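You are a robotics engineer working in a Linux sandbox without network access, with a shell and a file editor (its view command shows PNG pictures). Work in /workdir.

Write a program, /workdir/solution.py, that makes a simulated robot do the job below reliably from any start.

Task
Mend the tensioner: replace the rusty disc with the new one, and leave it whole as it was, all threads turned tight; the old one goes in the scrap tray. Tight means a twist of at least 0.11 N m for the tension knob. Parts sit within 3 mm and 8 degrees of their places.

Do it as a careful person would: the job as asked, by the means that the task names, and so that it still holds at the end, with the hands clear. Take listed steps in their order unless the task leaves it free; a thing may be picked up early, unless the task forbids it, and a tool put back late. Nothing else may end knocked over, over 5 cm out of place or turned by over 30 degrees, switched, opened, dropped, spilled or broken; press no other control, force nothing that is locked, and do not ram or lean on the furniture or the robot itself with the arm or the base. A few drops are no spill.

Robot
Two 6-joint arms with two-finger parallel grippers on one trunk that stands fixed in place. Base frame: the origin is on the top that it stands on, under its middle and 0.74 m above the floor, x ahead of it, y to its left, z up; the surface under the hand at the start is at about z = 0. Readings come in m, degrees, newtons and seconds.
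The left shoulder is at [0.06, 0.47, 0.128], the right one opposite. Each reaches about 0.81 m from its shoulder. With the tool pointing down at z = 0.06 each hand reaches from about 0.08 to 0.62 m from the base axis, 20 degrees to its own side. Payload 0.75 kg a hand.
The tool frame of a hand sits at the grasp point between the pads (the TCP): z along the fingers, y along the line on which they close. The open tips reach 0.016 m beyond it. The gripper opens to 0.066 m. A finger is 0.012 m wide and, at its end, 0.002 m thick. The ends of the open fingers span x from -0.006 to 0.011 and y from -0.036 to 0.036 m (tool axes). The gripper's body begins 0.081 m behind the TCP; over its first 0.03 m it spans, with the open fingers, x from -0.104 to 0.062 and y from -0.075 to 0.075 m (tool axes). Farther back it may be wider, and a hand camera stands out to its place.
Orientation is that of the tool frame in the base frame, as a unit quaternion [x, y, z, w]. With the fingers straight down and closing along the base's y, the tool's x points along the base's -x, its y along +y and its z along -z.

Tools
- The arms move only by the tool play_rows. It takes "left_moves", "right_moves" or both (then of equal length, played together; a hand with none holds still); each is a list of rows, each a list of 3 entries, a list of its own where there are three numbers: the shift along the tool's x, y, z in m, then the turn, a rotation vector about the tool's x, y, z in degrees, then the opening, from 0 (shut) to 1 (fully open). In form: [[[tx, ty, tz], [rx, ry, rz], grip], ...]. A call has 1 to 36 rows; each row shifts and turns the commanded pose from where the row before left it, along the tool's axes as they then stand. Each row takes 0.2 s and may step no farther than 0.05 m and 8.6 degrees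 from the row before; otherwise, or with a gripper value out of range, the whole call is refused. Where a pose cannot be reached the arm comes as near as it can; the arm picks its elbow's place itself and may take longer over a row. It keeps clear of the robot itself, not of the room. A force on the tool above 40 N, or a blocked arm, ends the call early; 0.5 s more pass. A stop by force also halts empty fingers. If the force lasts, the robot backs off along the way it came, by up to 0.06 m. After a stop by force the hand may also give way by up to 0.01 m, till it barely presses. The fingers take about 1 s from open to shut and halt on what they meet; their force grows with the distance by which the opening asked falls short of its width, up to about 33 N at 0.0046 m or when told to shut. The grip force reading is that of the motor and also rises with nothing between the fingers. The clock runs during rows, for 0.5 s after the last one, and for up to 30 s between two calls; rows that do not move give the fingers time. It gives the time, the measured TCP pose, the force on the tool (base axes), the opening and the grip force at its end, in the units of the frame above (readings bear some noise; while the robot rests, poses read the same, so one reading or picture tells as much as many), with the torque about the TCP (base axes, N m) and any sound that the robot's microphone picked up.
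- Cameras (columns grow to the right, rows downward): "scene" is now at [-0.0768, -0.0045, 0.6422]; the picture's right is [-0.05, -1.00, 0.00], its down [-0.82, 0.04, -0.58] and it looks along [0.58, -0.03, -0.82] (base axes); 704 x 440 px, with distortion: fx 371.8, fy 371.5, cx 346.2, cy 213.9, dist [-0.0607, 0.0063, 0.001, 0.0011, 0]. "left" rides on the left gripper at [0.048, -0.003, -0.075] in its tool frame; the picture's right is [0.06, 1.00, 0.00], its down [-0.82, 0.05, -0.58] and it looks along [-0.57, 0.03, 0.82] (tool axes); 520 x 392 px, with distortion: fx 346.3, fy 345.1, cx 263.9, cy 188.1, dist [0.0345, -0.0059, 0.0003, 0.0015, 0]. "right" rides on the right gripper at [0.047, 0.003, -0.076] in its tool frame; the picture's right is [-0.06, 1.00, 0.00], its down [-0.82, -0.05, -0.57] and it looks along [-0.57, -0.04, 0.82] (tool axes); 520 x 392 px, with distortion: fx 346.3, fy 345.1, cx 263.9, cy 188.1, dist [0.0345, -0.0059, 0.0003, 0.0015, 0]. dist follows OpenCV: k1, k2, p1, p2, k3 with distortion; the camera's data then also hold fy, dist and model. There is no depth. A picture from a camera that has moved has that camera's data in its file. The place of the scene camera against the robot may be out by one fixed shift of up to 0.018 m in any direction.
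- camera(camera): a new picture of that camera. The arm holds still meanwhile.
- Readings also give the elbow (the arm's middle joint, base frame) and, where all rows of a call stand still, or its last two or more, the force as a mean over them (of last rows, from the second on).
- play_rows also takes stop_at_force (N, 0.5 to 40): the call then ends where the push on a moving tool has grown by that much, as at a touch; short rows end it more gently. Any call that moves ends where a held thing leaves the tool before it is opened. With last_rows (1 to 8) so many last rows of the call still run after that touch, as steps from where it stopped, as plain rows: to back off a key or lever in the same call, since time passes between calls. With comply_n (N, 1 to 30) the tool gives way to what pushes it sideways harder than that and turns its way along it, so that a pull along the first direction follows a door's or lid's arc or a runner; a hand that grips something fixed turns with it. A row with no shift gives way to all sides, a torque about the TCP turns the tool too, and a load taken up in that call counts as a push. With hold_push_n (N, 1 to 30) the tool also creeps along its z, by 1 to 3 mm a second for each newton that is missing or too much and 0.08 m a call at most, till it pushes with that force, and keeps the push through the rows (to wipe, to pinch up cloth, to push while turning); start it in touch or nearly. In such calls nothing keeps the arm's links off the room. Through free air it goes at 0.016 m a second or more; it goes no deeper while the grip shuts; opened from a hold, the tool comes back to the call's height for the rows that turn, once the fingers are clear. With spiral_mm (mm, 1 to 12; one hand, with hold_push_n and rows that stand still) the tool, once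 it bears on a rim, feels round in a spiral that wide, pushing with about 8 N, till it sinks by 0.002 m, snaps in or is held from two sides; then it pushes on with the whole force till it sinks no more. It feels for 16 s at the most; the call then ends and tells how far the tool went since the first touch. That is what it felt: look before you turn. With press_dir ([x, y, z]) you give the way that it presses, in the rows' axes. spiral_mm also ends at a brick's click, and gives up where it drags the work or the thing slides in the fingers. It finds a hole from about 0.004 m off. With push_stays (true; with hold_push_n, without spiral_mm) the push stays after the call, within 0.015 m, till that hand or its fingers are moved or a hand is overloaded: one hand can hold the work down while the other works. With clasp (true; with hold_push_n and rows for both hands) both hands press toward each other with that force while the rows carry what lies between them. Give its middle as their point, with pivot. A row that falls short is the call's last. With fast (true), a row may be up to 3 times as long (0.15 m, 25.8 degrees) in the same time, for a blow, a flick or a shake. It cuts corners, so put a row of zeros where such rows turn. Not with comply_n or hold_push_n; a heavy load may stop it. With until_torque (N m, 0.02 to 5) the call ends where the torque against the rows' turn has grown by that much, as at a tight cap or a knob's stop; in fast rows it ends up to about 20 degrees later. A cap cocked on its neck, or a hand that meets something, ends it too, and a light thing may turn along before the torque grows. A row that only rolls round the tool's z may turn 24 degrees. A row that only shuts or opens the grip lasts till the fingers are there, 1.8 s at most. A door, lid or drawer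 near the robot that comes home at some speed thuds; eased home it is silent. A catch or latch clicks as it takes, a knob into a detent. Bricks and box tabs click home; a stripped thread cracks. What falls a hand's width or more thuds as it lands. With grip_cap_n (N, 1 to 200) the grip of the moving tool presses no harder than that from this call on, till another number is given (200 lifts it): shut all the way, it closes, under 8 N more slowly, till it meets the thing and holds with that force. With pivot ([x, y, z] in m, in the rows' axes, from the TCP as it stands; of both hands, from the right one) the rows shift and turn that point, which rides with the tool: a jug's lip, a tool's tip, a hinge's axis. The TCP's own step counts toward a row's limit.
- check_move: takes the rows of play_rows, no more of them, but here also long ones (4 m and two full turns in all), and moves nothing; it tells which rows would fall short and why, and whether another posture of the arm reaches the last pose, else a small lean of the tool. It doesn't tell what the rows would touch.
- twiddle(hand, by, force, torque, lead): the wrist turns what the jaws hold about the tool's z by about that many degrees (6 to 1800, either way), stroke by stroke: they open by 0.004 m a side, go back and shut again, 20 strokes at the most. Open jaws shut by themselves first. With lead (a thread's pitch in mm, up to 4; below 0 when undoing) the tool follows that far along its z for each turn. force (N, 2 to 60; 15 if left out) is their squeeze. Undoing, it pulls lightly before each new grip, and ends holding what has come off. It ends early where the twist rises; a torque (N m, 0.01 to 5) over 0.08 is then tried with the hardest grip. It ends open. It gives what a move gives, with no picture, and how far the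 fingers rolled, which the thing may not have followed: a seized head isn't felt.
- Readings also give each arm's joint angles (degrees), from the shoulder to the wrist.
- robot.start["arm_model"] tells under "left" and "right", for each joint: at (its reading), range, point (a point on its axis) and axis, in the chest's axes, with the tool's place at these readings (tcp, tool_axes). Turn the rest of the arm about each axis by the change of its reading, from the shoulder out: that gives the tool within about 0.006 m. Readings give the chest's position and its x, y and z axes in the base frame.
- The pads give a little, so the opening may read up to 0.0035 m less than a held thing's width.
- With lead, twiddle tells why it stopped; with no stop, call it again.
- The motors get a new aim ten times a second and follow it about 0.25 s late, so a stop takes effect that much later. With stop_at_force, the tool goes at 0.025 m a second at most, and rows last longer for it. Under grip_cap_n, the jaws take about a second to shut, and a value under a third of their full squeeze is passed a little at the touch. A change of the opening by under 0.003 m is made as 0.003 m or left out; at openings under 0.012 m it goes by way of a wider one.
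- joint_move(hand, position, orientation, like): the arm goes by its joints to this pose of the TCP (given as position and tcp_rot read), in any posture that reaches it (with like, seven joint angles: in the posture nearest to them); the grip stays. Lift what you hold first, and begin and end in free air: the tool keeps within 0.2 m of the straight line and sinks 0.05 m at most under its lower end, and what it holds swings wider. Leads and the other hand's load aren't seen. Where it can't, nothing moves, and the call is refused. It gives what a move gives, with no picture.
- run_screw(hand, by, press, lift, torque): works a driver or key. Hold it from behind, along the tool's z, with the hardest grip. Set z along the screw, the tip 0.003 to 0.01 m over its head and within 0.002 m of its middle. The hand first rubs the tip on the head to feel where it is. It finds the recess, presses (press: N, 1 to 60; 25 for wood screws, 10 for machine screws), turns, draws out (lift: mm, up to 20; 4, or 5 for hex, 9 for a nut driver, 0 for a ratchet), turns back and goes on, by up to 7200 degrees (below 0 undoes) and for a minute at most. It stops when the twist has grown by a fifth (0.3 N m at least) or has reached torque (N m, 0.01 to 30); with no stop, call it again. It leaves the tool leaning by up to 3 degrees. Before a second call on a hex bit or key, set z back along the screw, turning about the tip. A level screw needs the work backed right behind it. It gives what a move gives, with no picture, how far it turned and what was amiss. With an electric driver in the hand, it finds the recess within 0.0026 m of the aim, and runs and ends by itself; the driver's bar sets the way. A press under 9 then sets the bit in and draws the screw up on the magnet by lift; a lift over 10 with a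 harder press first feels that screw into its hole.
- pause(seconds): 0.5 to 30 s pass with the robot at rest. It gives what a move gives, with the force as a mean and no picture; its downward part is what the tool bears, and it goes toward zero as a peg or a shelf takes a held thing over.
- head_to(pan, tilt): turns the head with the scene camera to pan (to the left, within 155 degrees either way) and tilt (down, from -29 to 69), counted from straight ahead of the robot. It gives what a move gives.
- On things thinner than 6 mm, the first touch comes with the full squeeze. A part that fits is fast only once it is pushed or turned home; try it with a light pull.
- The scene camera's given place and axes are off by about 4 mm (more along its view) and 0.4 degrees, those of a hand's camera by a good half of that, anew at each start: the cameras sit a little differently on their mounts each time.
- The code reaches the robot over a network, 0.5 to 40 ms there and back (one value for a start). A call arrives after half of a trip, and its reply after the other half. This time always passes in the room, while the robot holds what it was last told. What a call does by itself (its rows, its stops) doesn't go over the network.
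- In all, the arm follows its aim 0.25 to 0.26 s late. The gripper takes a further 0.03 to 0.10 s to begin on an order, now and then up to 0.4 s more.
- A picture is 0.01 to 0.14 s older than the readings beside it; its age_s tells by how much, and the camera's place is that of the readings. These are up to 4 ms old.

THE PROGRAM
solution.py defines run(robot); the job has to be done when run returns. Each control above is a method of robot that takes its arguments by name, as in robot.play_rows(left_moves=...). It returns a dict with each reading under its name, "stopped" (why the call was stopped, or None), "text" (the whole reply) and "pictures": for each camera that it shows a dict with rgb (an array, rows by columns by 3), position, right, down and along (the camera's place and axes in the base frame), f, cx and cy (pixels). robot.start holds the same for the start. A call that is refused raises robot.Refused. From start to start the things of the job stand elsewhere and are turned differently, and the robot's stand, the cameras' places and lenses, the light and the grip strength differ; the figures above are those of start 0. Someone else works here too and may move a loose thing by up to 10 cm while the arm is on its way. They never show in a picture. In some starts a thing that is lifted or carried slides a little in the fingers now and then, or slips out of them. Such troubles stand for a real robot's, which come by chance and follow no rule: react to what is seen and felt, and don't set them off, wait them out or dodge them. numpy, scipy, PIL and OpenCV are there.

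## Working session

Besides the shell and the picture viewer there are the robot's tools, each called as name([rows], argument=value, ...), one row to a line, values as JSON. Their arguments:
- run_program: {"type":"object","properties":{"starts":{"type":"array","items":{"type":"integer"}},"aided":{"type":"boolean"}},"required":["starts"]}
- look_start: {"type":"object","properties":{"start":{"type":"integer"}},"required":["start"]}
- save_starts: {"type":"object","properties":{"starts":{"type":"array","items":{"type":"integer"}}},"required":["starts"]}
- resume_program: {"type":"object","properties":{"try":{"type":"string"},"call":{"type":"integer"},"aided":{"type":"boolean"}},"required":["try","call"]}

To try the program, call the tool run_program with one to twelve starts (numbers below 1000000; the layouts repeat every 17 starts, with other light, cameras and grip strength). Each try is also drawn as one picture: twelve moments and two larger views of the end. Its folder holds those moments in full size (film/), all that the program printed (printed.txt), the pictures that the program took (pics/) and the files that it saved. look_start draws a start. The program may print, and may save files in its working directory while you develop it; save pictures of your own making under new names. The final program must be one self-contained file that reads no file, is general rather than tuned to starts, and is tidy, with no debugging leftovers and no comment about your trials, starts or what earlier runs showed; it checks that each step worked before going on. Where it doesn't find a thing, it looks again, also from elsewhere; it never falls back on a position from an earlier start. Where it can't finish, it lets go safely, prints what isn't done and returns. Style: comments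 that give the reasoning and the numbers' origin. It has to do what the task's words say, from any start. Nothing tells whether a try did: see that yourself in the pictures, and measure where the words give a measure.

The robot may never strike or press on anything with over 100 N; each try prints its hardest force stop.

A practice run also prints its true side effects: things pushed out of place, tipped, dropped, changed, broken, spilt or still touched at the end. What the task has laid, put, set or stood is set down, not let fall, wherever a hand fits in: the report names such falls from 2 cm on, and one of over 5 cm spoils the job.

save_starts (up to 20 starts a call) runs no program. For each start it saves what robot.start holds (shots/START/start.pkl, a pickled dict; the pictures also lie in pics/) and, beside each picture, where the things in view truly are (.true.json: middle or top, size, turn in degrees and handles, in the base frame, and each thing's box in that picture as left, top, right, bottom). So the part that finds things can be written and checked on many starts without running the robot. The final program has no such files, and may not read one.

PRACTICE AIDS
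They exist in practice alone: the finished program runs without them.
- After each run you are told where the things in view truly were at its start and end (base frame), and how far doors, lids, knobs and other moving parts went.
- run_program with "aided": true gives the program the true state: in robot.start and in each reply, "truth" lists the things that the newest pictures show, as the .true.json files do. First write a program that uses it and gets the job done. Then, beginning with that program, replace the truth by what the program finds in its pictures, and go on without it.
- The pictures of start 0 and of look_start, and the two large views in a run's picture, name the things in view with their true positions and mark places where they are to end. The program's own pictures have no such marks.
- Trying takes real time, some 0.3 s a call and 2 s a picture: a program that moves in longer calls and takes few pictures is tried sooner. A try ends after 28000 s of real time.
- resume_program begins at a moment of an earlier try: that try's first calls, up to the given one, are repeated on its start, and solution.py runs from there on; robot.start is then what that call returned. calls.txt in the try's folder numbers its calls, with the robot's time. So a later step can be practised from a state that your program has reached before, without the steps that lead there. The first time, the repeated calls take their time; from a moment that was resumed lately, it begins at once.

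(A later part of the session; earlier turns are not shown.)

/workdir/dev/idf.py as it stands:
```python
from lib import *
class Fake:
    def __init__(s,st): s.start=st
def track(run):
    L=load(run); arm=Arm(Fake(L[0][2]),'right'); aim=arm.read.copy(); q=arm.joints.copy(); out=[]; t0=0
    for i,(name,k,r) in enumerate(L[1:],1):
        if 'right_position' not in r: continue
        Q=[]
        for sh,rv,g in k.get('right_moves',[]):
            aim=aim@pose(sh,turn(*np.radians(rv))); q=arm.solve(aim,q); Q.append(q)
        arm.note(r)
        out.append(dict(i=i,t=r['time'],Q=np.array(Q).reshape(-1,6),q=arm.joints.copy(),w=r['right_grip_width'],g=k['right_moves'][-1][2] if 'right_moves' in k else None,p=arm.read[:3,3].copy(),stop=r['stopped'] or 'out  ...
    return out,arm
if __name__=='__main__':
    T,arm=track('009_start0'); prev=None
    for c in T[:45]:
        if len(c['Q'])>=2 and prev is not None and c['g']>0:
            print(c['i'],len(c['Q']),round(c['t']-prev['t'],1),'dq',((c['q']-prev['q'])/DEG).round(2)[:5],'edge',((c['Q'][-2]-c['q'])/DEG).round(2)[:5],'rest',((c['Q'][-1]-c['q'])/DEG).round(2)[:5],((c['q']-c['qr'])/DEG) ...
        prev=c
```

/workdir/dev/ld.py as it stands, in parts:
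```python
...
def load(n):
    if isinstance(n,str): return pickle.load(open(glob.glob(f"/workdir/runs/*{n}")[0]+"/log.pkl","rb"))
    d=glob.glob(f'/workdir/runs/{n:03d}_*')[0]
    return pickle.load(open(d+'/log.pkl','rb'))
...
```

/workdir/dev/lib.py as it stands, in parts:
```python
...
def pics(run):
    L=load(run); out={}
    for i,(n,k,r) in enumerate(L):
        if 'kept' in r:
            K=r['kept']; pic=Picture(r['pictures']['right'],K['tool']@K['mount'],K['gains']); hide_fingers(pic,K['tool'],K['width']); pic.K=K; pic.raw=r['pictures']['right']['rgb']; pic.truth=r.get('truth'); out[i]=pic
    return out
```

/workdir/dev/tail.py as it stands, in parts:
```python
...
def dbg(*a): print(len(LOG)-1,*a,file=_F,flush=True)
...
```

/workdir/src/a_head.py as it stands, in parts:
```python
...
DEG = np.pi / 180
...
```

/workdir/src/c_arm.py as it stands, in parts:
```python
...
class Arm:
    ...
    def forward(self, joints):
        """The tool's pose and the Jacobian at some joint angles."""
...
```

run_program(starts=[1,13,6,4], aided=true)

```text
start 1: the program ran to its end; ended at 491 s after 260 calls; force stops 20, the hardest at 53 N; side effects: none; picture: runs/011_start1/film.png
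truly, at the start (base frame, m): tensioner deck middle [0.265, -0.09, 0.051], turned -90.0 degrees; disc middle [0.265, 0.0, 0.053], turned -90.0 degrees; disc middle [0.265, 0.0, 0.057], turned -90.0 degrees; spring cup middle [0.265, 0.0, 0.062], turned -90.0 degrees; disc middle [0.265, -0.06, 0.053], turned -90.0 degrees; disc middle [0.265, -0.06, 0.057], turned -90.0 degrees; spring cup middle [0.265, -0.06, 0.062], turned -90.0 degrees; tension spring middle [0.265, -0.06, 0.071], turned -90.0 degrees; disc middle [0.265, -0.12, 0.053], turned -90.0 degrees; new disc middle [0.227, -0.265, 0.021], turned 93.0 degrees; spring cup middle [0.265, -0.12, 0.062], turned -90.0 degrees; disc middle [0.265, -0.18, 0.053], turned -90.0 degrees; disc middle [0.265, -0.18, 0.057], turned -90.0 degrees; spring cup middle [0.265, -0.18, 0.062], turned -90.0 degrees; tension knob middle [0.265, 0.0, 0.09], turned -90.0 degrees; tension knob middle [0.265, -0.06, 0.09], turned -90.0 degrees
truly, at the end (base frame, m): tensioner deck middle [0.122, -0.178, 0.051], turned -71.0 degrees; disc middle [0.092, -0.093, 0.053], turned -71.0 degrees; disc middle [0.092, -0.093, 0.057], turned -71.0 degrees; spring cup middle [0.092, -0.093, 0.062], turned -71.0 degrees; disc middle [0.112, -0.149, 0.053], turned -71.0 degrees; disc middle [0.112, -0.149, 0.057], turned -71.0 degrees; spring cup middle [0.112, -0.149, 0.062], turned -71.0 degrees; disc middle [0.132, -0.206, 0.053], turned -110.0 degrees; new disc middle [0.213, -0.3, 0.017], turned 125.0 degrees; spring cup middle [0.082, -0.208, 0.006], turned -71.0 degrees; tension spring middle [0.082, -0.208, 0.014], turned -89.0 degrees; disc middle [0.152, -0.263, 0.053], turned -71.0 degrees; disc middle [0.152, -0.263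, 0.057], turned -71.0 degrees; spring cup middle [0.152, -0.263, 0.062], turned -71.0 degrees; tension knob middle [0.092, -0.093, 0.09], turned -73.0 degrees; tension knob middle [0.112, -0.149, 0.09], turned -83.0 degrees
calls 261 real 1110

start 13: the program ran to its end; ended at 332 s after 208 calls; force stops 0; side effects: none; picture: runs/011_start13/film.png
truly, at the start (base frame, m): tensioner deck middle [0.315, -0.09, 0.06], turned -90.0 degrees; disc middle [0.315, 0.0, 0.069], turned -90.0 degrees; disc middle [0.315, -0.001, 0.073], turned -90.0 degrees; spring cup middle [0.315, -0.001, 0.078], turned -90.0 degrees; tension spring middle [0.315, -0.002, 0.087], turned -90.0 degrees; disc middle [0.315, -0.06, 0.064], turned -90.0 degrees; disc middle [0.315, -0.061, 0.068], turned -90.0 degrees; spring cup middle [0.315, -0.061, 0.073], turned -90.0 degrees; disc middle [0.315, -0.12, 0.059], turned -90.0 degrees; new disc middle [0.269, -0.343, 0.021], turned 89.0 degrees; spring cup middle [0.315, -0.12, 0.069], turned -90.0 degrees; disc middle [0.315, -0.181, 0.055], turned -90.0 degrees; disc middle [0.315, -0.181, 0.059], turned -90.0 degrees; spring cup middle [0.315, -0.181, 0.064], turned -90.0 degrees; tension knob middle [0.315, -0.003, 0.106], turned -90.0 degrees; tension knob middle [0.315, -0.063, 0.101], turned -90.0 degrees
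truly, at the end (base frame, m): tensioner deck middle [0.308, -0.099, 0.059], turned -91.0 degrees; disc middle [0.309, -0.009, 0.069], turned -91.0 degrees; disc middle [0.309, -0.01, 0.072], turned -91.0 degrees; spring cup middle [0.309, -0.01, 0.078], turned -91.0 degrees; tension spring middle [0.309, -0.011, 0.086], turned -91.0 degrees; disc middle [0.308, -0.069, 0.064], turned -91.0 degrees; disc middle [0.308, -0.069, 0.068], turned -91.0 degrees; spring cup middle [0.308, -0.07, 0.073], turned -91.0 degrees; disc middle [0.307, -0.129, 0.059], turned -90.0 degrees; new disc middle [0.307, -0.129, 0.063], turned 90.0 degrees; spring cup middle [0.307, -0.13, 0.069], turned -89.0 degrees; tension spring middle [0.307, -0.131, 0.077], turned -89.0 degrees; disc middle [0.306, -0.189, 0.055], turned -91.0 degrees; disc middle [0.306, -0.189, 0.059], turned -91.0 degrees; spring cup middle [0.306, -0.19, 0.064], turned -91.0 degrees; tension knob middle [0.309, -0.012, 0.106], turned -96.0 degrees
calls 209 real 876

start 6: the program ran to its end; ended at 405 s after 233 calls; force stops 1, the hardest at 41 N; side effects: none; picture: runs/011_start6/film.png
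truly, at the start (base frame, m): tensioner deck middle [0.265, -0.04, 0.051], turned -90.0 degrees; disc middle [0.265, 0.05, 0.053], turned -90.0 degrees; disc middle [0.265, 0.05, 0.057], turned -90.0 degrees; spring cup middle [0.265, 0.05, 0.062], turned -90.0 degrees; disc middle [0.265, -0.01, 0.053], turned -90.0 degrees; disc middle [0.265, -0.01, 0.057], turned -90.0 degrees; spring cup middle [0.265, -0.01, 0.062], turned -90.0 degrees; disc middle [0.265, -0.07, 0.053], turned -90.0 degrees; new disc middle [0.213, -0.182, 0.021], turned 89.0 degrees; spring cup middle [0.265, -0.07, 0.062], turned -90.0 degrees; tension spring middle [0.265, -0.07, 0.071], turned -90.0 degrees; disc middle [0.265, -0.13, 0.053], turned -90.0 degrees; disc middle [0.265, -0.13, 0.057], turned -90.0 degrees; spring cup middle [0.265, -0.13, 0.062], turned -90.0 degrees; tension knob middle [0.265, 0.05, 0.09], turned -90.0 degrees; tension knob middle [0.265, -0.01, 0.09], turned -90.0 degrees
truly, at the end (base frame, m): tensioner deck middle [0.257, -0.044, 0.051], turned -95.0 degrees; disc middle [0.265, 0.046, 0.053], turned -95.0 degrees; disc middle [0.265, 0.046, 0.057], turned -95.0 degrees; spring cup middle [0.265, 0.046, 0.062], turned -95.0 degrees; tension spring middle [0.265, 0.046, 0.071], turned -95.0 degrees; disc middle [0.26, -0.014, 0.053], turned -95.0 degrees; disc middle [0.26, -0.014, 0.057], turned -95.0 degrees; spring cup middle [0.26, -0.014, 0.062], turned -95.0 degrees; disc middle [0.255, -0.073, 0.053], turned -95.0 degrees; new disc middle [0.214, -0.181, 0.021], turned 97.0 degrees; spring cup middle [0.255, -0.074, 0.06], turned -96.0 degrees; tension spring middle [0.255, -0.074, 0.069], turned -98.0 degrees; disc middle [0.25, -0.133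, 0.053], turned -95.0 degrees; disc middle [0.25, -0.133, 0.057], turned -95.0 degrees; spring cup middle [0.25, -0.133, 0.062], turned -95.0 degrees; tension knob middle [0.265, 0.046, 0.09], turned -95.0 degrees
calls 234 real 1197

start 4: the program ran to its end; ended at 270 s after 176 calls; force stops 12, the hardest at 68 N; side effects: none; picture: runs/011_start4/film.png
truly, at the start (base frame, m): tensioner deck middle [0.215, -0.04, 0.051], turned -90.0 degrees; disc middle [0.215, 0.05, 0.053], turned -90.0 degrees; disc middle [0.215, 0.05, 0.057], turned -90.0 degrees; spring cup middle [0.215, 0.05, 0.062], turned -90.0 degrees; disc middle [0.215, -0.01, 0.057], turned -90.0 degrees; spring cup middle [0.215, -0.01, 0.062], turned -90.0 degrees; disc middle [0.215, -0.07, 0.053], turned -90.0 degrees; new disc middle [0.176, -0.23, 0.021], turned 90.0 degrees; spring cup middle [0.215, -0.07, 0.062], turned -90.0 degrees; disc middle [0.215, -0.13, 0.053], turned -90.0 degrees; disc middle [0.215, -0.13, 0.057], turned -90.0 degrees; spring cup middle [0.215, -0.13, 0.062], turned -90.0 degrees; tension knob middle [0.215, 0.05, 0.09], turned -90.0 degrees; tension knob middle [0.215, -0.01, 0.09], turned -90.0 degrees; tension knob middle [0.215, -0.07, 0.09], turned -90.0 degrees; tension knob middle [0.215, -0.13, 0.09], turned -90.0 degrees
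truly, at the end (base frame, m): tensioner deck middle [0.218, -0.081, 0.051], turned -92.0 degrees; disc middle [0.221, 0.009, 0.053], turned -92.0 degrees; disc middle [0.221, 0.009, 0.057], turned -92.0 degrees; spring cup middle [0.221, 0.009, 0.062], turned -92.0 degrees; tension spring middle [0.221, 0.009, 0.071], turned -92.0 degrees; disc middle [0.219, -0.051, 0.053], turned -92.0 degrees; disc middle [0.219, -0.051, 0.057], turned -92.0 degrees; spring cup middle [0.219, -0.051, 0.062], turned -92.0 degrees; disc middle [0.217, -0.111, 0.053], turned -92.0 degrees; new disc middle [0.177, -0.231, 0.021], turned 95.0 degrees; spring cup middle [0.217, -0.111, 0.063], turned -87.0 degrees; tension spring middle [0.216, -0.112, 0.071], turned -84.0 degrees; disc middle [0.214, -0.171, 0.053], turned -92.0 degrees; disc middle [0.214, -0.171, 0.057], turned -92.0 degrees; spring cup middle [0.214, -0.171, 0.062], turned -92.0 degrees; tension spring middle [0.214, -0.171, 0.071], turned -92.0 degrees
calls 177 real 821
```

```bash
cd /workdir
grep -v "settle" runs/011_start13/dbg.txt | cut -c1-125 | sed -n '4,200p' | awk 'NR<9 || NR>36'
```

```text
6 skew [ 0.077 -1.974  1.605] [ 0.  0. -0.] [ 0.316 -0.093  0.018] [0.    0.    2.769 0.   ]
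6       spot [ 0.268 -0.35   0.022] 0.99999905
6 === step 1 6.6
8   deck [ 0.109  0.684 -0.038] [ 0.047 -0.028 -0.51 ] 56 0.5
12 grip knob 14.7 [ 0.311  0.881 -0.079] w 0.0262 F [2.  1.5 0.5] T 0.03
13 stroke 18.9 [0.314 1.013 0.249] w 0.0259 F [2.7 2.  2.6] T -0.01
14   pull [ 2.6  3.3 -7.9] 0.19999999999997797
17   deck [-0.222 -1.801 -0.276] [ 0.011 -0.026 -1.259] 30 0.37
64 down 108.3 [ 0.206 -0.065 -0.704] w 0.0262 F [-1.5 -1.5  3.7] T 0.04
67 === step 3 111.0
69   deck [-1.957 -1.192 -0.187] [0.065 0.012 1.405] 84 0.55
72 grip spring cup 118.4 [-0.029 -0.288  0.08 ] w 0.0189 F [0.  0.6 1.4] T 0.0
73 lifted 121.7  w 0.0189 F [-2.  -1.9 -1.6] T 0.01
74   in hand [ 3.323  0.    20.748] [ 2.254  0.027 21.232] 12 0.36
74 === step 4 121.7
74 park at [ 0.314 -0.308  0.009]
76   in hand [ 3.323  0.    20.748] [ 1.832 -0.021 21.845] 18 0.53
77 down 128.3 [ 0.119 -0.357 -0.819] w 0.0189 F [-2.  -0.8  4.4] T 0.0
80 === step 5 131.1
82   deck [-0.288 -0.502  0.343] [-0.001  0.025  0.204] 89 0.59
85 grip rusty disc 138.5 [-0.209  0.1   -0.655] w 0.0297 F [1.1 0.6 0. ] T 0.02
86 lifted 141.9  w 0.0297 F [-0.4 -0.8 -1.1] T -0.02
87   in hand [ 3.578  0.    15.696] [ 3.622  0.003 14.837] 35 1.0
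87 === step 6 141.9
88 scrap 14.733626734841968 [  5. -25.  90.] [0.307 0.079 0.037] 0.046000004 0.042000003
90 over tray 153.2 [-0.05   3.488 20.478] w 0.0297 F [ 2.2  6.1 -1.4] T -0.02
92 in tray 154.7 [-1.95  -1.812  5.178] w 0.0297 F [ 2.7  5.9 -1.1] T 0.02
94 !! play_rows None ['right hand out of reach, approached as far as the arm can: row 2 (row 2: the arm is stretched; short b
96 === step 7 161.7
96 fetch new disc -2.505132676234795 0.06353724719910736
98   seen [0.247 6.325 0.853] 48 1.0
100   seen [ 0.148 -1.138  0.541] 46 0.96
104 grip new disc 171.5 [ 0.192 -0.157  0.277] w 0.0297 F [2.1 0.7 1.3] T 0.03
106   in hand [ 3.074  0.    14.579] [ 2.924 -0.014 13.329] 26 0.74
106 === step 8 173.8
108   deck [-2.006 -0.435 -0.761] [0.028 0.056 0.806] 68 0.45
108   in hand [ 3.074  0.    14.579] [ 1.84 -0.06 14.56] 17 0.47
113   deck [0.431 0.051 0.138] [ 0.006 -0.002 -0.08 ] 28 0.31
114 probe 185.6 [-0.028 -0.664 -2.061] w 0.0297 F [-0.3 -0.2  1.7] T 0.02
116 seated 188.5 [-0.474 -0.55  -0.67 ] w 0.0297 F [0.  1.1 6.6] T 0.05
119 === step 9 192.1
119 fetch spring cup -1.7771131358111831 0.02059422596995057
121   seen [ 1.002  1.296 -0.853] 32 0.67
123   seen [ 0.449 -0.795 -0.594] 25 0.52
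128 grip spring cup 203.3 [-0.106 -1.036  0.136] w 0.0189 F [-0.3 -0.5 -0.3] T 0.0
130   in hand [ 3.414  0.    20.702] [ 2.402  0.077 20.886] 10 0.3
130 === step 10 205.8
132   deck [-0.315  0.309  0.533] [ 0.02   0.038 -0.017] 80 0.5
132   in hand [ 3.414  0.    20.702] [ 2.522  0.294 20.7  ] 12 0.35
137   deck [ 0.703 -0.321 -0.011] [0.017 0.001 0.047] 38 0.39
138 probe 217.2 [-0.492 -1.112 -2.263] w 0.0189 F [ 0.9 -2.6  8.6] T 0.03
140 seated 220.2 [ -1.048  -0.128 -14.476] w 0.0189 F [-3.3 -7.  18.6] T 0.05
143 === step 11 223.2
143 fetch knob -31.74729213044248 0.020281487852553466
145   seen [0.257 0.707 0.674] 35 0.73
147   seen [0.395 0.005 0.893] 37 0.77
152 grip knob 234.2 [ 0.33  -0.256  0.35 ] w 0.0259 F [ 0.2  0.4 -1.2] T -0.01
154   in hand [-0.469  0.    19.998] [-0.996  0.065 18.853] 25 0.71
154 === step 12 236.5
155 !! play_rows stopped in row 7 (right hand): the held thing left the tool; the commanded pose is now the measured one []
156   deck [-0.937  2.374 -1.421] [0.025 0.026 1.149] 20 0.4
156   in hand [-0.469  0.    19.998] [-0.469  0.    19.998] 0 0.0
160   deck [ 0.715 -1.828  1.491] [-0.012  0.003 -1.239] 36 0.42
161 probe 245.5 [-0.09  -0.533 -0.278] w 0.0007 F [0.4 0.4 1.5] T 0.02
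163 back 248.2 [-0.121 -1.137  0.67 ] w 0.0007 F [0.5 0.3 1. ] T -0.02
165 stroke 252.4 [-1.127 -2.066 -0.257] w 0.001 F [1.9 1.2 2.4] T 0.04
165 168.07623727337548 None
166   pull [-0.4 -0.2 -2.1] 0.7000000000000062
167   pull2 [ 0.2  0.  -2.1] 4.400000000000015
170   deck [-0.04  -0.04  -0.003] [ 0.022 -0.071  0.463] 53 0.57
170   knob 78.07 [ 0.   -0.   78.07] 0
174 grip knob 265.9 [-0.548  0.454 -0.275] w 0.0 F [ 0.7  1.3 -0.6] T 0.0
176 stroke 270.2 [-1.352 -0.174 -0.903] w 0.0 F [1.7 1.3 2.4] T 0.0
176 168.0581528036362 None
181 grip knob 281.2 [ 0.148 -0.074  0.297] w 0.0053 F [ 1.   1.2 -0.6] T 0.01
183 stroke 285.5 [ 0.044 -0.403  1.47 ] w 0.0053 F [1.2 0.7 0.3] T 0.02
183 168.03460787629754 None
186   deck [-0.993  0.412 -0.119] [ 0.001 -0.02   1.488] 47 0.56
186   knob 76.21 [ 0.   -0.   76.21] 0
188 grip knob 294.5 [-0.203  0.099  1.146] w 0.0053 F [1.3 2.2 0. ] T -0.02
190 stroke 298.8 [-0.407 -0.23   1.719] w 0.0053 F [ 0.1 -0.8 -0.3] T 0.04
190 167.19366887251192 None
195 grip knob 309.5 [0.093 0.67  0.119] w 0.0053 F [-0.3  0.4  0.4] T -0.02
197 stroke 313.7 [-0.711 -0.558  0.092] w 0.0056 F [2.8 0.6 2.1] T 0.06
197 167.71149832262407 None
200   deck [ 1.455 -0.173  0.156] [ 0.017 -0.037 -1.702] 44 0.53
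200   knob 74.35 [ 0.    0.   74.35] 0
202 grip knob 322.4 [-0.609 -0.747  0.042] w 0.0053 F [1.2 0.2 0.5] T 0.04
204 !! play_rows stopped in row 13 (right hand): the held thing left the tool; the commanded pose is now the measured one []
204 stroke 326.5 [-3.212  3.425  0.715] w 0.0 F [-1.  -0.5 -0.1] T -0.03
204 -46.44421174426085 stopped in row 13 (right hand): the held thing left the tool; the commanded pose is now the measured o
207   deck [ 1.694  1.842 -0.188] [ 0.015 -0.067 -2.132] 42 0.51
207   knob 73.0 [ 0.  0. 73.] 0
```

```bash
cd /workdir; for s in 1 6; do echo "#### $s"; grep -vE "settle|skew" runs/011_start$s/dbg.txt | cut -c1-135 | awk '/step 2/{p=1} p' | head -62; done; echo "#### 4"; grep -vE "settle" runs/011_start4/dbg.txt | cut -c1-135 | head -30
```

```text
#### 1
61 === step 2 103.6
61 park at [ 0.186 -0.316  0.009]
63   in hand [-0.392  0.    20.008] [-0.93   0.029 18.85 ] 22 0.63
64 down 109.9 [-0.692  0.213  0.499] w 0.0253 F [-1.  -2.9  1.5] T -0.02
67 === step 3 112.6
69   deck [-1.03  -2.035 -0.344] [-0.002  0.005 -0.218] 86 0.57
74 grip spring cup 122.4 [-0.386 -0.418 -0.179] w 0.0188 F [-0.5 -0.1  0.4] T 0.02
75 lifted 125.7  w 0.0188 F [-0.6  0.4 -0.4] T 0.01
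76   in hand [ 3.714  0.    21.017] [ 3.532 -0.101 21.203] 13 0.39
76 === step 4 125.7
76 park at [ 0.178 -0.172  0.009]
78   in hand [ 3.714  0.    21.017] [ 3.706 -0.187 21.582] 14 0.42
79 down 130.9 [-0.689 -1.036  0.308] w 0.0188 F [-1.6 -0.6  2.9] T 0.03
82 === step 5 133.6
84   deck [-0.304  0.433 -0.16 ] [-0.001  0.034 -0.088] 81 0.53
90 grip rusty disc 143.8 [ 0.408 -0.084  0.759] w 0.0298 F [ 0.8  1.7 -0.2] T -0.02
91 lifted 147.1  w 0.0298 F [0.1 1.8 0.4] T 0.01
92   in hand [ 2.873  0.    14.294] [ 3.113  0.051 13.124] 35 1.0
92 === step 6 147.1
93 scrap 15.449170402859162 [20.  0. 60.] [0.236 0.152 0.04 ] 0.046000004 0.046000004
94 over tray 153.0 [ 0.071  1.02  23.405] w 0.0298 F [ 3.5 10.  -0.1] T -0.04
96 in tray 154.7 [ -5.829 -18.68  -18.095] w 0.0294 F [1.  2.4 0. ] T -0.01
100 === step 7 162.8
100 fetch new disc 57.81607199587134 0.016566118471105125
102   seen [0. 0. 0.] 0 0.0
104   seen [3.6   3.955 0.466] 25 1.0
105 !! play_rows stopped in row 5 (right hand): the force on the tool passed its limit at 48 N (the readings are from after the stop); 
106 !! play_rows stopped in row 16 (right hand): the force on the tool passed its limit at 48 N (the readings are from after the stop);
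107 !! play_rows stopped in row 4 (right hand): the force on the tool passed its limit at 46 N (the readings are from after the stop); 
108 !! play_rows stopped in row 3 (right hand): the force on the tool passed its limit at 53 N (the readings are from after the stop); 
110 grip new disc 182.1 [-19.243 -20.052 -40.393] w 0.0 F [-0.7 -0.5 -0.4] T -0.02
112   in hand [38.42   0.    50.378] [40.998 -0.372 50.265] 1 0.07
112 === step 8 186.1
114   deck [-15.918   1.269  -2.871] [  0.006  -0.006 -12.181] 46 0.66
114   in hand [38.42   0.    50.378] [38.669 -0.038 50.358] 3 0.19
119   deck [ 0.078 -0.02   0.021] [ 0.     0.    -0.029] 55 0.53
120 probe 202.5 [55.621 84.906 57.946] w 0.0 F [ 6.5 12.2  1.1] T -0.05
122 seated 210.1 [-0.359 -2.87   4.746] w 0.0 F [ 2.8  3.8 -1. ] T -0.01
124 !! play_rows stopped in row 5 (right hand): the force on the tool passed its limit at 45 N (the readings are from after the stop); 
125 === step 9 213.2
125 fetch spring cup -14.393890121038643 0.0
126 !! play_rows stopped in row 21 (right hand): the force on the tool passed its limit at 47 N (the readings are from after the stop);
127   seen [0. 0. 0.] 0 0.0
129   seen [ 5.902 -0.309  0.076] 4 0.08
130 !! play_rows stopped in row 3 (right hand): the force on the tool passed its limit at 50 N (the readings are from after the stop); 
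131 !! play_rows stopped in row 11 (right hand): the force on the tool passed its limit at 40 N (the readings are from after the stop);
132 !! play_rows stopped in row 3 (right hand): the force on the tool passed its limit at 53 N (the readings are from after the stop); 
133 !! play_rows stopped in row 3 (right hand): the force on the tool passed its limit at 50 N (the readings are from after the stop); 
135 grip spring cup 229.7 [ -19.984 -103.784  -68.584] w 0.029 F [-1.1  6.1  0.2] T -0.01
136 !! play_rows stopped in row 4 (right hand): the held thing left the tool; the commanded pose is now the measured one []
137   in hand [ 7.621  0.    46.846] [ 7.621  0.    46.846] 0 0.0
137 === step 10 231.4
139   deck [0. 0. 0.] [-0.  0.  0.] 0 0.0
139   in hand [ 7.621  0.    46.846] [ 6.801 -0.003 46.729] 5 0.14
144   deck [0. 0. 0.] [-0.  0.  0.] 0 0.0
145 probe 246.3 [48.291 90.665 59.202] w 0.0 F [1.9 7.9 2.5] T 0.04
147 seated 254.0 [-2.39  -3.813  3.002] w 0.0 F [ 2.8  3.7 -0.8] T 0.01
150 === step 11 258.6
150 fetch knob -14.393890121038643 0.04939227004840562
151 !! play_rows stopped in row 5 (right hand): the force on the tool passed its limit at 42 N (the readings are from after the stop); 
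152   seen [0. 0. 0.] 0 0.0
153 !! play_rows stopped in row 3 (right hand): the force on the tool passed its limit at 46 N (the readings are from after the stop); 
#### 6
59 === step 2 103.8
59 park at [ 0.25  -0.236  0.009]
61   in hand [-0.304  0.    20.444] [-1.517  0.077 18.478] 20 0.57
62 down 109.7 [0.296 0.014 0.407] w 0.0252 F [-0.1 -0.9  1.5] T 0.03
65 === step 3 112.3
67   deck [-1.798 -1.428  0.24 ] [-0.013  0.01   0.337] 76 0.5
70 grip spring cup 119.2 [-0.077 -0.535  0.668] w 0.0187 F [ 0.8 -0.1  0.1] T 0.01
71 lifted 122.5  w 0.0187 F [0.5 1.5 0.3] T 0.0
72   in hand [ 3.359  0.    20.183] [ 1.474 -0.126 19.91 ] 10 0.3
72 === step 4 122.5
72 park at [ 0.186 -0.244  0.009]
74   in hand [ 3.359  0.    20.183] [ 5.27  -0.038 20.619] 4 0.12
75 down 128.6 [ 1.456 -0.638  0.347] w 0.0187 F [-0.9  0.1  3. ] T 0.0
78 === step 5 131.2
80   deck [-0.157  0.138 -0.092] [-0.009 -0.025 -0.034] 72 0.54
86 grip rusty disc 142.1 [0.419 0.5   1.882] w 0.0298 F [-1.1 -1.9 -0.5] T 0.0
87 lifted 145.4  w 0.0298 F [1.4 2.6 0.5] T -0.01
88   in hand [ 2.872  0.    13.172] [ 3.376 -0.011 12.07 ] 34 1.0
88 === step 6 145.4
89 scrap 13.231316745390494 [40.  0. 75.] [0.252 0.226 0.042] 0.048 0.048
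91 over tray 155.0 [-1.275 -0.539 -4.159] w 0.0298 F [-0.8 -2.3  0.1] T -0.02
93 in tray 157.6 [-1.775 -3.339 11.441] w 0.0298 F [0.7 4.7 3.1] T 0.02
95 !! play_rows None ['right hand out of reach, approached as far as the arm can: row 5 (row 5: the arm is stretched; short by 0.008 m 
97 === step 7 165.3
97 fetch new disc 57.613027326398175 0.010421033047840452
99   seen [ 0.395 -3.15   1.01 ] 32 0.67
101   seen [ 0.064 -0.225  0.302] 30 0.62
106 grip new disc 177.3 [0.427 0.312 0.325] w 0.0291 F [ 0.6  1.3 -0.1] T -0.02
107 !! play_rows stopped in row 5 (right hand): the held thing left the tool; the commanded pose is now the measured one []
108   in hand [ 2.767  0.    14.533] [ 5.397  0.088 14.891] 6 0.24
108 === step 8 179.3
110   deck [ 0.138  0.263 -0.238] [ 0.012 -0.007 -0.136] 50 0.46
110   in hand [ 2.767  0.    14.533] [ 2.767 -0.    14.533] 0 0.0
115   deck [ 0.361 -0.345  0.14 ] [ 0.013 -0.003  0.826] 26 0.33
116 probe 191.9 [ 1.128 -0.121 -6.746] w 0.0 F [-3.5 -4.1 18.6] T -0.01
118 !! play_rows stopped in row 4 (right hand): it sank and bears again, or is held from two sides; the commanded pose is now the measu
118 time: 203.8
left_position: [0.3481, 0.4219, 0.3018]
left_tcp_rot: [0.002, 1.0, -0.002, -0.001]
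left_contact_force: [0.4, -0.3, -0.3]
left_mean force: [0.04, 0.01, -0.04]
left_ft_torque: [0.02, 0.02, 0.01]
left_grip_width: 0.066
left_finger_force: 0.1
left_joint angles: [9.4, -11.2, 0.0, 88.1, 0.2, 103.1, 9.2]
left_elbow: [0.0602, 0.4698, 0.4339]
right_position: [0.273, -0.0914, 0.0894]
right_tcp_r
118 spiral 203.8 [-8.172 11.679 13.154] w 0.0 F [0.1 0.  1.8] T -0.02
120 !! play_rows stopped in row 8 (right hand): the force on the tool passed its limit at 41 N (the readings are from after the stop); 
120 seated 205.9 [ -8.264  11.532 -18.946] w 0.0 F [ 0.   0.5 -0.5] T 0.0
123 === step 9 213.8
123 fetch spring cup -1.6968017061082368 0.020204865550463913
125   seen [ 0.991  1.703 -0.316] 24 0.5
127   seen [ 0.047  0.228 -0.095] 22 0.46
133 grip spring cup 226.9 [-0.118 -1.656 -0.698] w 0.0187 F [-0.6 -0.3 -0.4] T -0.01
135   in hand [ 3.365  0.    21.537] [ 3.218 -0.155 21.994] 21 0.64
135 === step 10 229.4
137   deck [-3.154  3.644  0.22 ] [-0.015  0.047 -2.815] 82 0.5
137   in hand [ 3.365  0.    21.537] [ 1.523 -0.393 21.243] 11 0.31
142   deck [ 0.299  0.048 -0.214] [-0.02  -0.001 -0.229] 36 0.36
143 probe 240.7 [0.151 0.932 3.38 ] w 0.0187 F [1.2 2.1 1.4] T 0.02
#### 4
0 === step 0 0.0
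3 skew [-2.44  -0.696  0.923] [ 0.     0.    -0.002] [ 0.209 -0.035  0.009] [0.    0.    0.917 0.   ]
5 skew [-2.496 -0.882  1.189] [ 0.     0.    -0.003] [ 0.209 -0.035  0.009] [0.   0.   1.84 0.  ]
7 skew [-2.508 -1.172  1.296] [ 0.     0.    -0.003] [ 0.209 -0.034  0.009] [0.   0.   2.84 0.  ]
7       spot [ 0.17  -0.226  0.022] 0.99999905
7 === step 1 10.7
9   deck [ 0.314 -0.175 -0.138] [-0.019 -0.027 -0.334] 58 0.44
13 grip knob 18.5 [0.305 0.832 0.396] w 0.026 F [-1.1 -1.8  0.6] T 0.02
14 stroke 22.2 [2.004 2.933 0.326] w 0.0253 F [-2.9 -5.3  0.5] T -0.03
15   pull [ -1.7  -1.9 -13.3] 1.2000000000000066
18   deck [-2.041 -4.634 -0.072] [ 0.    -0.036 -0.704] 29 0.35
18   knob 73.92999999999999 [ 0.384 -0.209 74.344] 26
21 grip knob 32.4 [-0.364 -0.    -0.846] w 0.0262 F [-0.6  2.4 -0.3] T 0.01
22 stroke 36.2 [-0.365 -0.1   -0.916] w 0.0262 F [-0.7  0.8 -5.3] T -0.01
23   pull [-1.5  0.1 -8.5] 2.2000000000000073
27 grip knob 45.2 [-0.265  0.4    0.284] w 0.0264 F [-1.6 -0.2 -0.9] T -0.02
28 stroke 49.0 [-0.066  0.7   -0.286] w 0.0264 F [ 0.7 -1.7 -0.1] T -0.02
29   pull [ -1.1   0.9 -10.3] 2.1000000000000183
32   deck [ 0.103 -0.058 -0.019] [-0.001 -0.032  0.043] 27 0.32
32   knob 75.78999999999999 [ 0.2   -0.288 76.465] 31
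36 grip knob 60.1 [0.304 1.244 0.395] w 0.026 F [ 0.4 -1.  -0.5] T 0.02
37 stroke 63.9 [0.503 1.445 0.225] w 0.0255 F [-0.9 -0.4 -2. ] T 0.0
38   pull [  0.4   0.  -13.7] 1.799999999999996
42 grip knob 72.9 [ 0.303 -0.355 -0.575] w 0.0258 F [ 0.1  2.1 -0.2] T 0.01
43 stroke 76.6 [-0.099  0.645 -0.545] w 0.0253 F [-0.3 -2.2 -2.4] T -0.01
44   pull [ -0.8  -0.6 -12.4] 1.6999999999999793
47   deck [-0.33  -2.327  0.273] [-0.008 -0.02  -0.371] 27 0.3
47   knob 77.64999999999999 [ 0.266 -0.411 77.895] 33
50 grip knob 86.6 [-0.058 -0.564  0.032] w 0.0262 F [-0.7  3.   0.3] T 0.0
51 stroke 90.3 [-0.259 -0.164 -0.238] w 0.0262 F [ 0.1  0.7 -5.6] T -0.03
```

```bash
cd /workdir/dev; cat > /tmp/t9.py <<'E'
import sys; sys.path.insert(0,'/workdir/dev')
from idf import *
T,arm=track('011_start1'); L=load('011_start1')
for a,c in zip(T,T[1:]):
    if 93<=c['i']<=103:
        print(c['i'],len(c['Q']),round(c['t']-a['t'],1),'cmd',(c['Q'][-1]/DEG).round(1),'q',(c['q']/DEG).round(1),c['p'],arm.forward(c['Q'][-1])[0][:3,3],c['F'])
        if c['i']==94: print((c['Q'][-14:]/DEG).round(1)); print(L[94][2]['text'][-700:])
print(load('011_start6')[95][2]['text'][-500:])
E
python /tmp/t9.py; grep -E "!!|step|pull|stroke" ../runs/011_start4/dbg.txt | cut -c1-150 | sed -n '13,40p'
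```

```text
94 22 5.9 cmd [74.  53.8 34.9  0.8 70.8 16. ] q [74.  57.1 33.3  0.5 71.9 16.2] [0.236  0.1506 0.0483] [0.2363 0.1528 0.0762] [3.5, 10.0, -0.1]
[[69.  26.7 70.  -0.9 73.2 42.3]
 [70.4 31.1 63.1 -1.  74.1 37.1]
 [71.6 35.9 55.3 -0.6 75.1 31.9]
 [72.5 41.  46.5 -0.3 76.8 26.9]
 [73.2 46.7 36.5  0.1 79.7 22.6]
 [73.7 53.4 23.9  0.5 84.3 19.1]
 [74.  54.9 24.7  0.8 84.4 16.7]
 [74.1 55.  18.4  0.9 85.6 16. ]
 [74.  58.2 13.5  0.8 86.9 16. ]
 [74.  56.3 25.3  0.8 79.  16.3]
 [74.  54.7 32.9  0.8 72.9 16.1]
 [74.  54.6 35.3  0.8 70.7 16. ]
 [74.  54.6 35.3  0.8 70.7 16. ]
 [74.  53.8 34.9  0.8 70.8 16. ]]
[1.6, 0.0, -0.6]
left_ft_torque: [0.03, -0.01, -0.01]
left_grip_width: 0.066
left_finger_force: 0.0
left_joint angles: [0.1, -2.1, 0.0, 77.9, -0.1, 104.8, 0.1]
left_elbow: [0.108, 0.47, 0.4299]
right_position: [0.236, 0.1506, 0.0483]
right_tcp_rot: [-0.477, 0.865, 0.112, 0.106]
right_contact_force: [3.5, 10.0, -0.1]
right_ft_torque: [-0.12, 0.02, -0.04]
right_grip_width: 0.0298
right_finger_force: 13.8
right_joint angles: [74.1, 57.0, 0.0, 33.6, 0.4, 71.7, 16.3]
right_elbow: [0.1381, -0.1967, 0.2421]
right joints allow a turn about the tool's z of: [160.0, -190.0]
chest position: [0.0001, 0.0, 0.1279]
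chest axes: [[1.0, 0.0, 0.0], [0.0, 1.0, 0.0], [0.0, 0.0, 1.0]]
head pan, tilt: [1.2, 53.7]
96 5 1.7 cmd [74.  65.4 14.4  0.8 78.2 16. ] q [74.1 64.2 17.9  0.2 76.7 16.4] [0.2419 0.1703 0.0598] [0.2419 0.1726 0.067 ] [1.0, 2.4, 0.0]
97 2 1.1 cmd [74.  53.2 36.4  0.6 67.  15.8] q [74.1 55.4 36.5 -0.  67.4 16. ] [0.2389 0.1562 0.0518] [0.239  0.1605 0.0788] [2.4, 9.6, 0.2]
98 9 2.4 cmd [74.  38.8 51.7  0.7 69.7 15.8] q [74.  39.  52.8  0.3 69.5 16. ] [0.2239 0.1062 0.1247] [0.2241 0.1097 0.1337] [-0.9, -4.5, -1.1]
100 19 4.6 cmd [ 58.6  36.4  37.8   1.5 104.6  62.9] q [ 58.8  35.6  38.7   1.  105.2  63.2] [ 0.323  -0.0286  0.2184] [ 0.3263 -0.0248  0.2165] [-2.9, -5.7, -1.8]
101 23 5.2 cmd [ 50.   -1.  104.6   1.6  74.4  -6. ] q [ 50.2  -0.3 105.8   1.2  74.6  -5.5] [ 0.2789 -0.2013  0.1481] [ 0.2832 -0.196   0.1591] [0.9, 0.3, -0.9]
103 12 3.0 cmd [ 50.   -4.3 123.7   1.7  59.8  -6.4] q [ 49.8  -6.1 124.7   1.3  60.4  -6.3] [ 0.247  -0.2424  0.0894] [ 0.25   -0.236   0.0848] [-2.1, -1.7, -0.6]
ft_torque: [0.05, -0.01, -0.01]
right_grip_width: 0.0389
right_finger_force: 0.0
right_joint angles: [73.7, 61.1, 0.0, 13.9, 3.2, 60.0, -5.6]
right_elbow: [0.1421, -0.19, 0.221]
right hand out of reach, approached as far as the arm can: row 5 (row 5: the arm is stretched; short by 0.008 m and 1.0 degrees)
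right joints allow a turn about the tool's z of: [180.0, -170.0]
chest position: [-0.0, 0.0, 0.1281]
chest axes: [[1.0, 0.0, 0.0], [0.0, 1.0, 0.0], [0.0, 0.0, 1.0]]
head pan, tilt: [16.0, 63.5]
51 stroke 90.3 [-0.259 -0.164 -0.238] w 0.0262 F [ 0.1  0.7 -5.6] T -0.03
52   pull [ -0.6   1.1 -10.4] 2.6000000000000187
57 stroke 102.6 [-0.761 -0.663 -0.908] w 0.0264 F [ 0.2  1.7 -0.5] T -0.01
58   pull [-0.3  0.8 -0.2] 3.500000000000003
59   pull2 [ 0.8  2.6 -0.5] 9.699999999999987
62 === step 2 109.3
68 === step 3 117.8
74 !! play_rows stopped in row 8 (right hand): the held thing left the tool; the commanded pose is now the measured one []
75 === step 4 127.1
79 !! play_rows stopped in row 9 (right hand): the force on the tool passed its limit at 44 N (the readings are from after the stop); the commanded po
82 === step 5 142.9
86 !! play_rows stopped in row 5 (right hand): the force on the tool passed its limit at 50 N (the readings are from after the stop); the commanded po
87 !! play_rows stopped in row 5 (right hand): the force on the tool passed its limit at 46 N (the readings are from after the stop); the commanded po
92 === step 6 161.4
94 !! play_rows None ["right hand out of reach, approached as far as the arm can: row 12 (row 12: the arm would meet the robot's body; short by 0.017 
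96 !! play_rows None ["right hand out of reach, approached as far as the arm can: row 1 (row 1: the arm would meet the robot's body; short by 0.004 m 
98 !! play_rows None ["right hand out of reach, approached as far as the arm can: row 1 (row 1: the arm would meet the robot's body; short by 0.011 m 
100 === step 7 171.7
105 !! play_rows stopped in row 4 (right hand): the force on the tool passed its limit at 58 N (the readings are from after the stop); the commanded p
106 !! play_rows stopped in row 3 (right hand): the force on the tool passed its limit at 56 N (the readings are from after the stop); the commanded p
107 !! play_rows stopped in row 3 (right hand): the force on the tool passed its limit at 60 N (the readings are from after the stop); the commanded p
108 !! play_rows stopped in row 3 (right hand): the force on the tool passed its limit at 48 N (the readings are from after the stop); the commanded p
112 === step 8 186.6
125 === step 9 203.8
128 !! play_rows stopped in row 4 (right hand): the force on the tool passed its limit at 53 N (the readings are from after the stop); the commanded p
130 !! play_rows stopped in row 4 (right hand): the force on the tool passed its limit at 58 N (the readings are from after the stop); the commanded p
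131 !! play_rows stopped in row 4 (right hand): the force on the tool passed its limit at 68 N (the readings are from after the stop); the commanded p
132 !! play_rows stopped in row 4 (right hand): the force on the tool passed its limit at 46 N (the readings are from after the stop); the commanded p
```

```bash
cd /workdir && ls && wc -l src/*.py dev/*.py && cat build.sh
```

```text
build.sh
dev
lst.py
mont.py
pics
runs
shots
solution.py
src
start0
   80 src/a_head.py
  281 src/b_see.py
   76 src/b_table.py
  153 src/c_arm.py
  398 src/d_job.py
    5 src/z_run.py
   14 dev/an1.py
   50 dev/an2.py
   27 dev/an3.py
  127 dev/ba.py
   10 dev/ba1.py
   30 dev/ba2.py
   38 dev/base0.py
   24 dev/cam.py
   20 dev/e1.py
   35 dev/e2.py
   22 dev/e3.py
    6 dev/e4.py
   21 dev/e5.py
   51 dev/fing.py
   25 dev/fing2.py
   11 dev/fing3.py
   19 dev/idf.py
   27 dev/kin.py
   23 dev/ld.py
   34 dev/lib.py
   42 dev/tail.py
   33 dev/x1.py
   26 dev/x2.py
 1708 total
#!/bin/bash
# build.sh [experiment.py | dev | final]
cd /workdir
case "$1" in
 final) cat src/[a-z]_*.py | grep -v '# DBG$' > solution.py;;
 dev) cat src/[a-z]_*.py dev/tail.py > solution.py;;
 *) cat src/[a-y]_*.py "$1" dev/tail.py > solution.py;;
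esac
python -c "import ast;ast.parse(open('/workdir/solution.py').read())"
```

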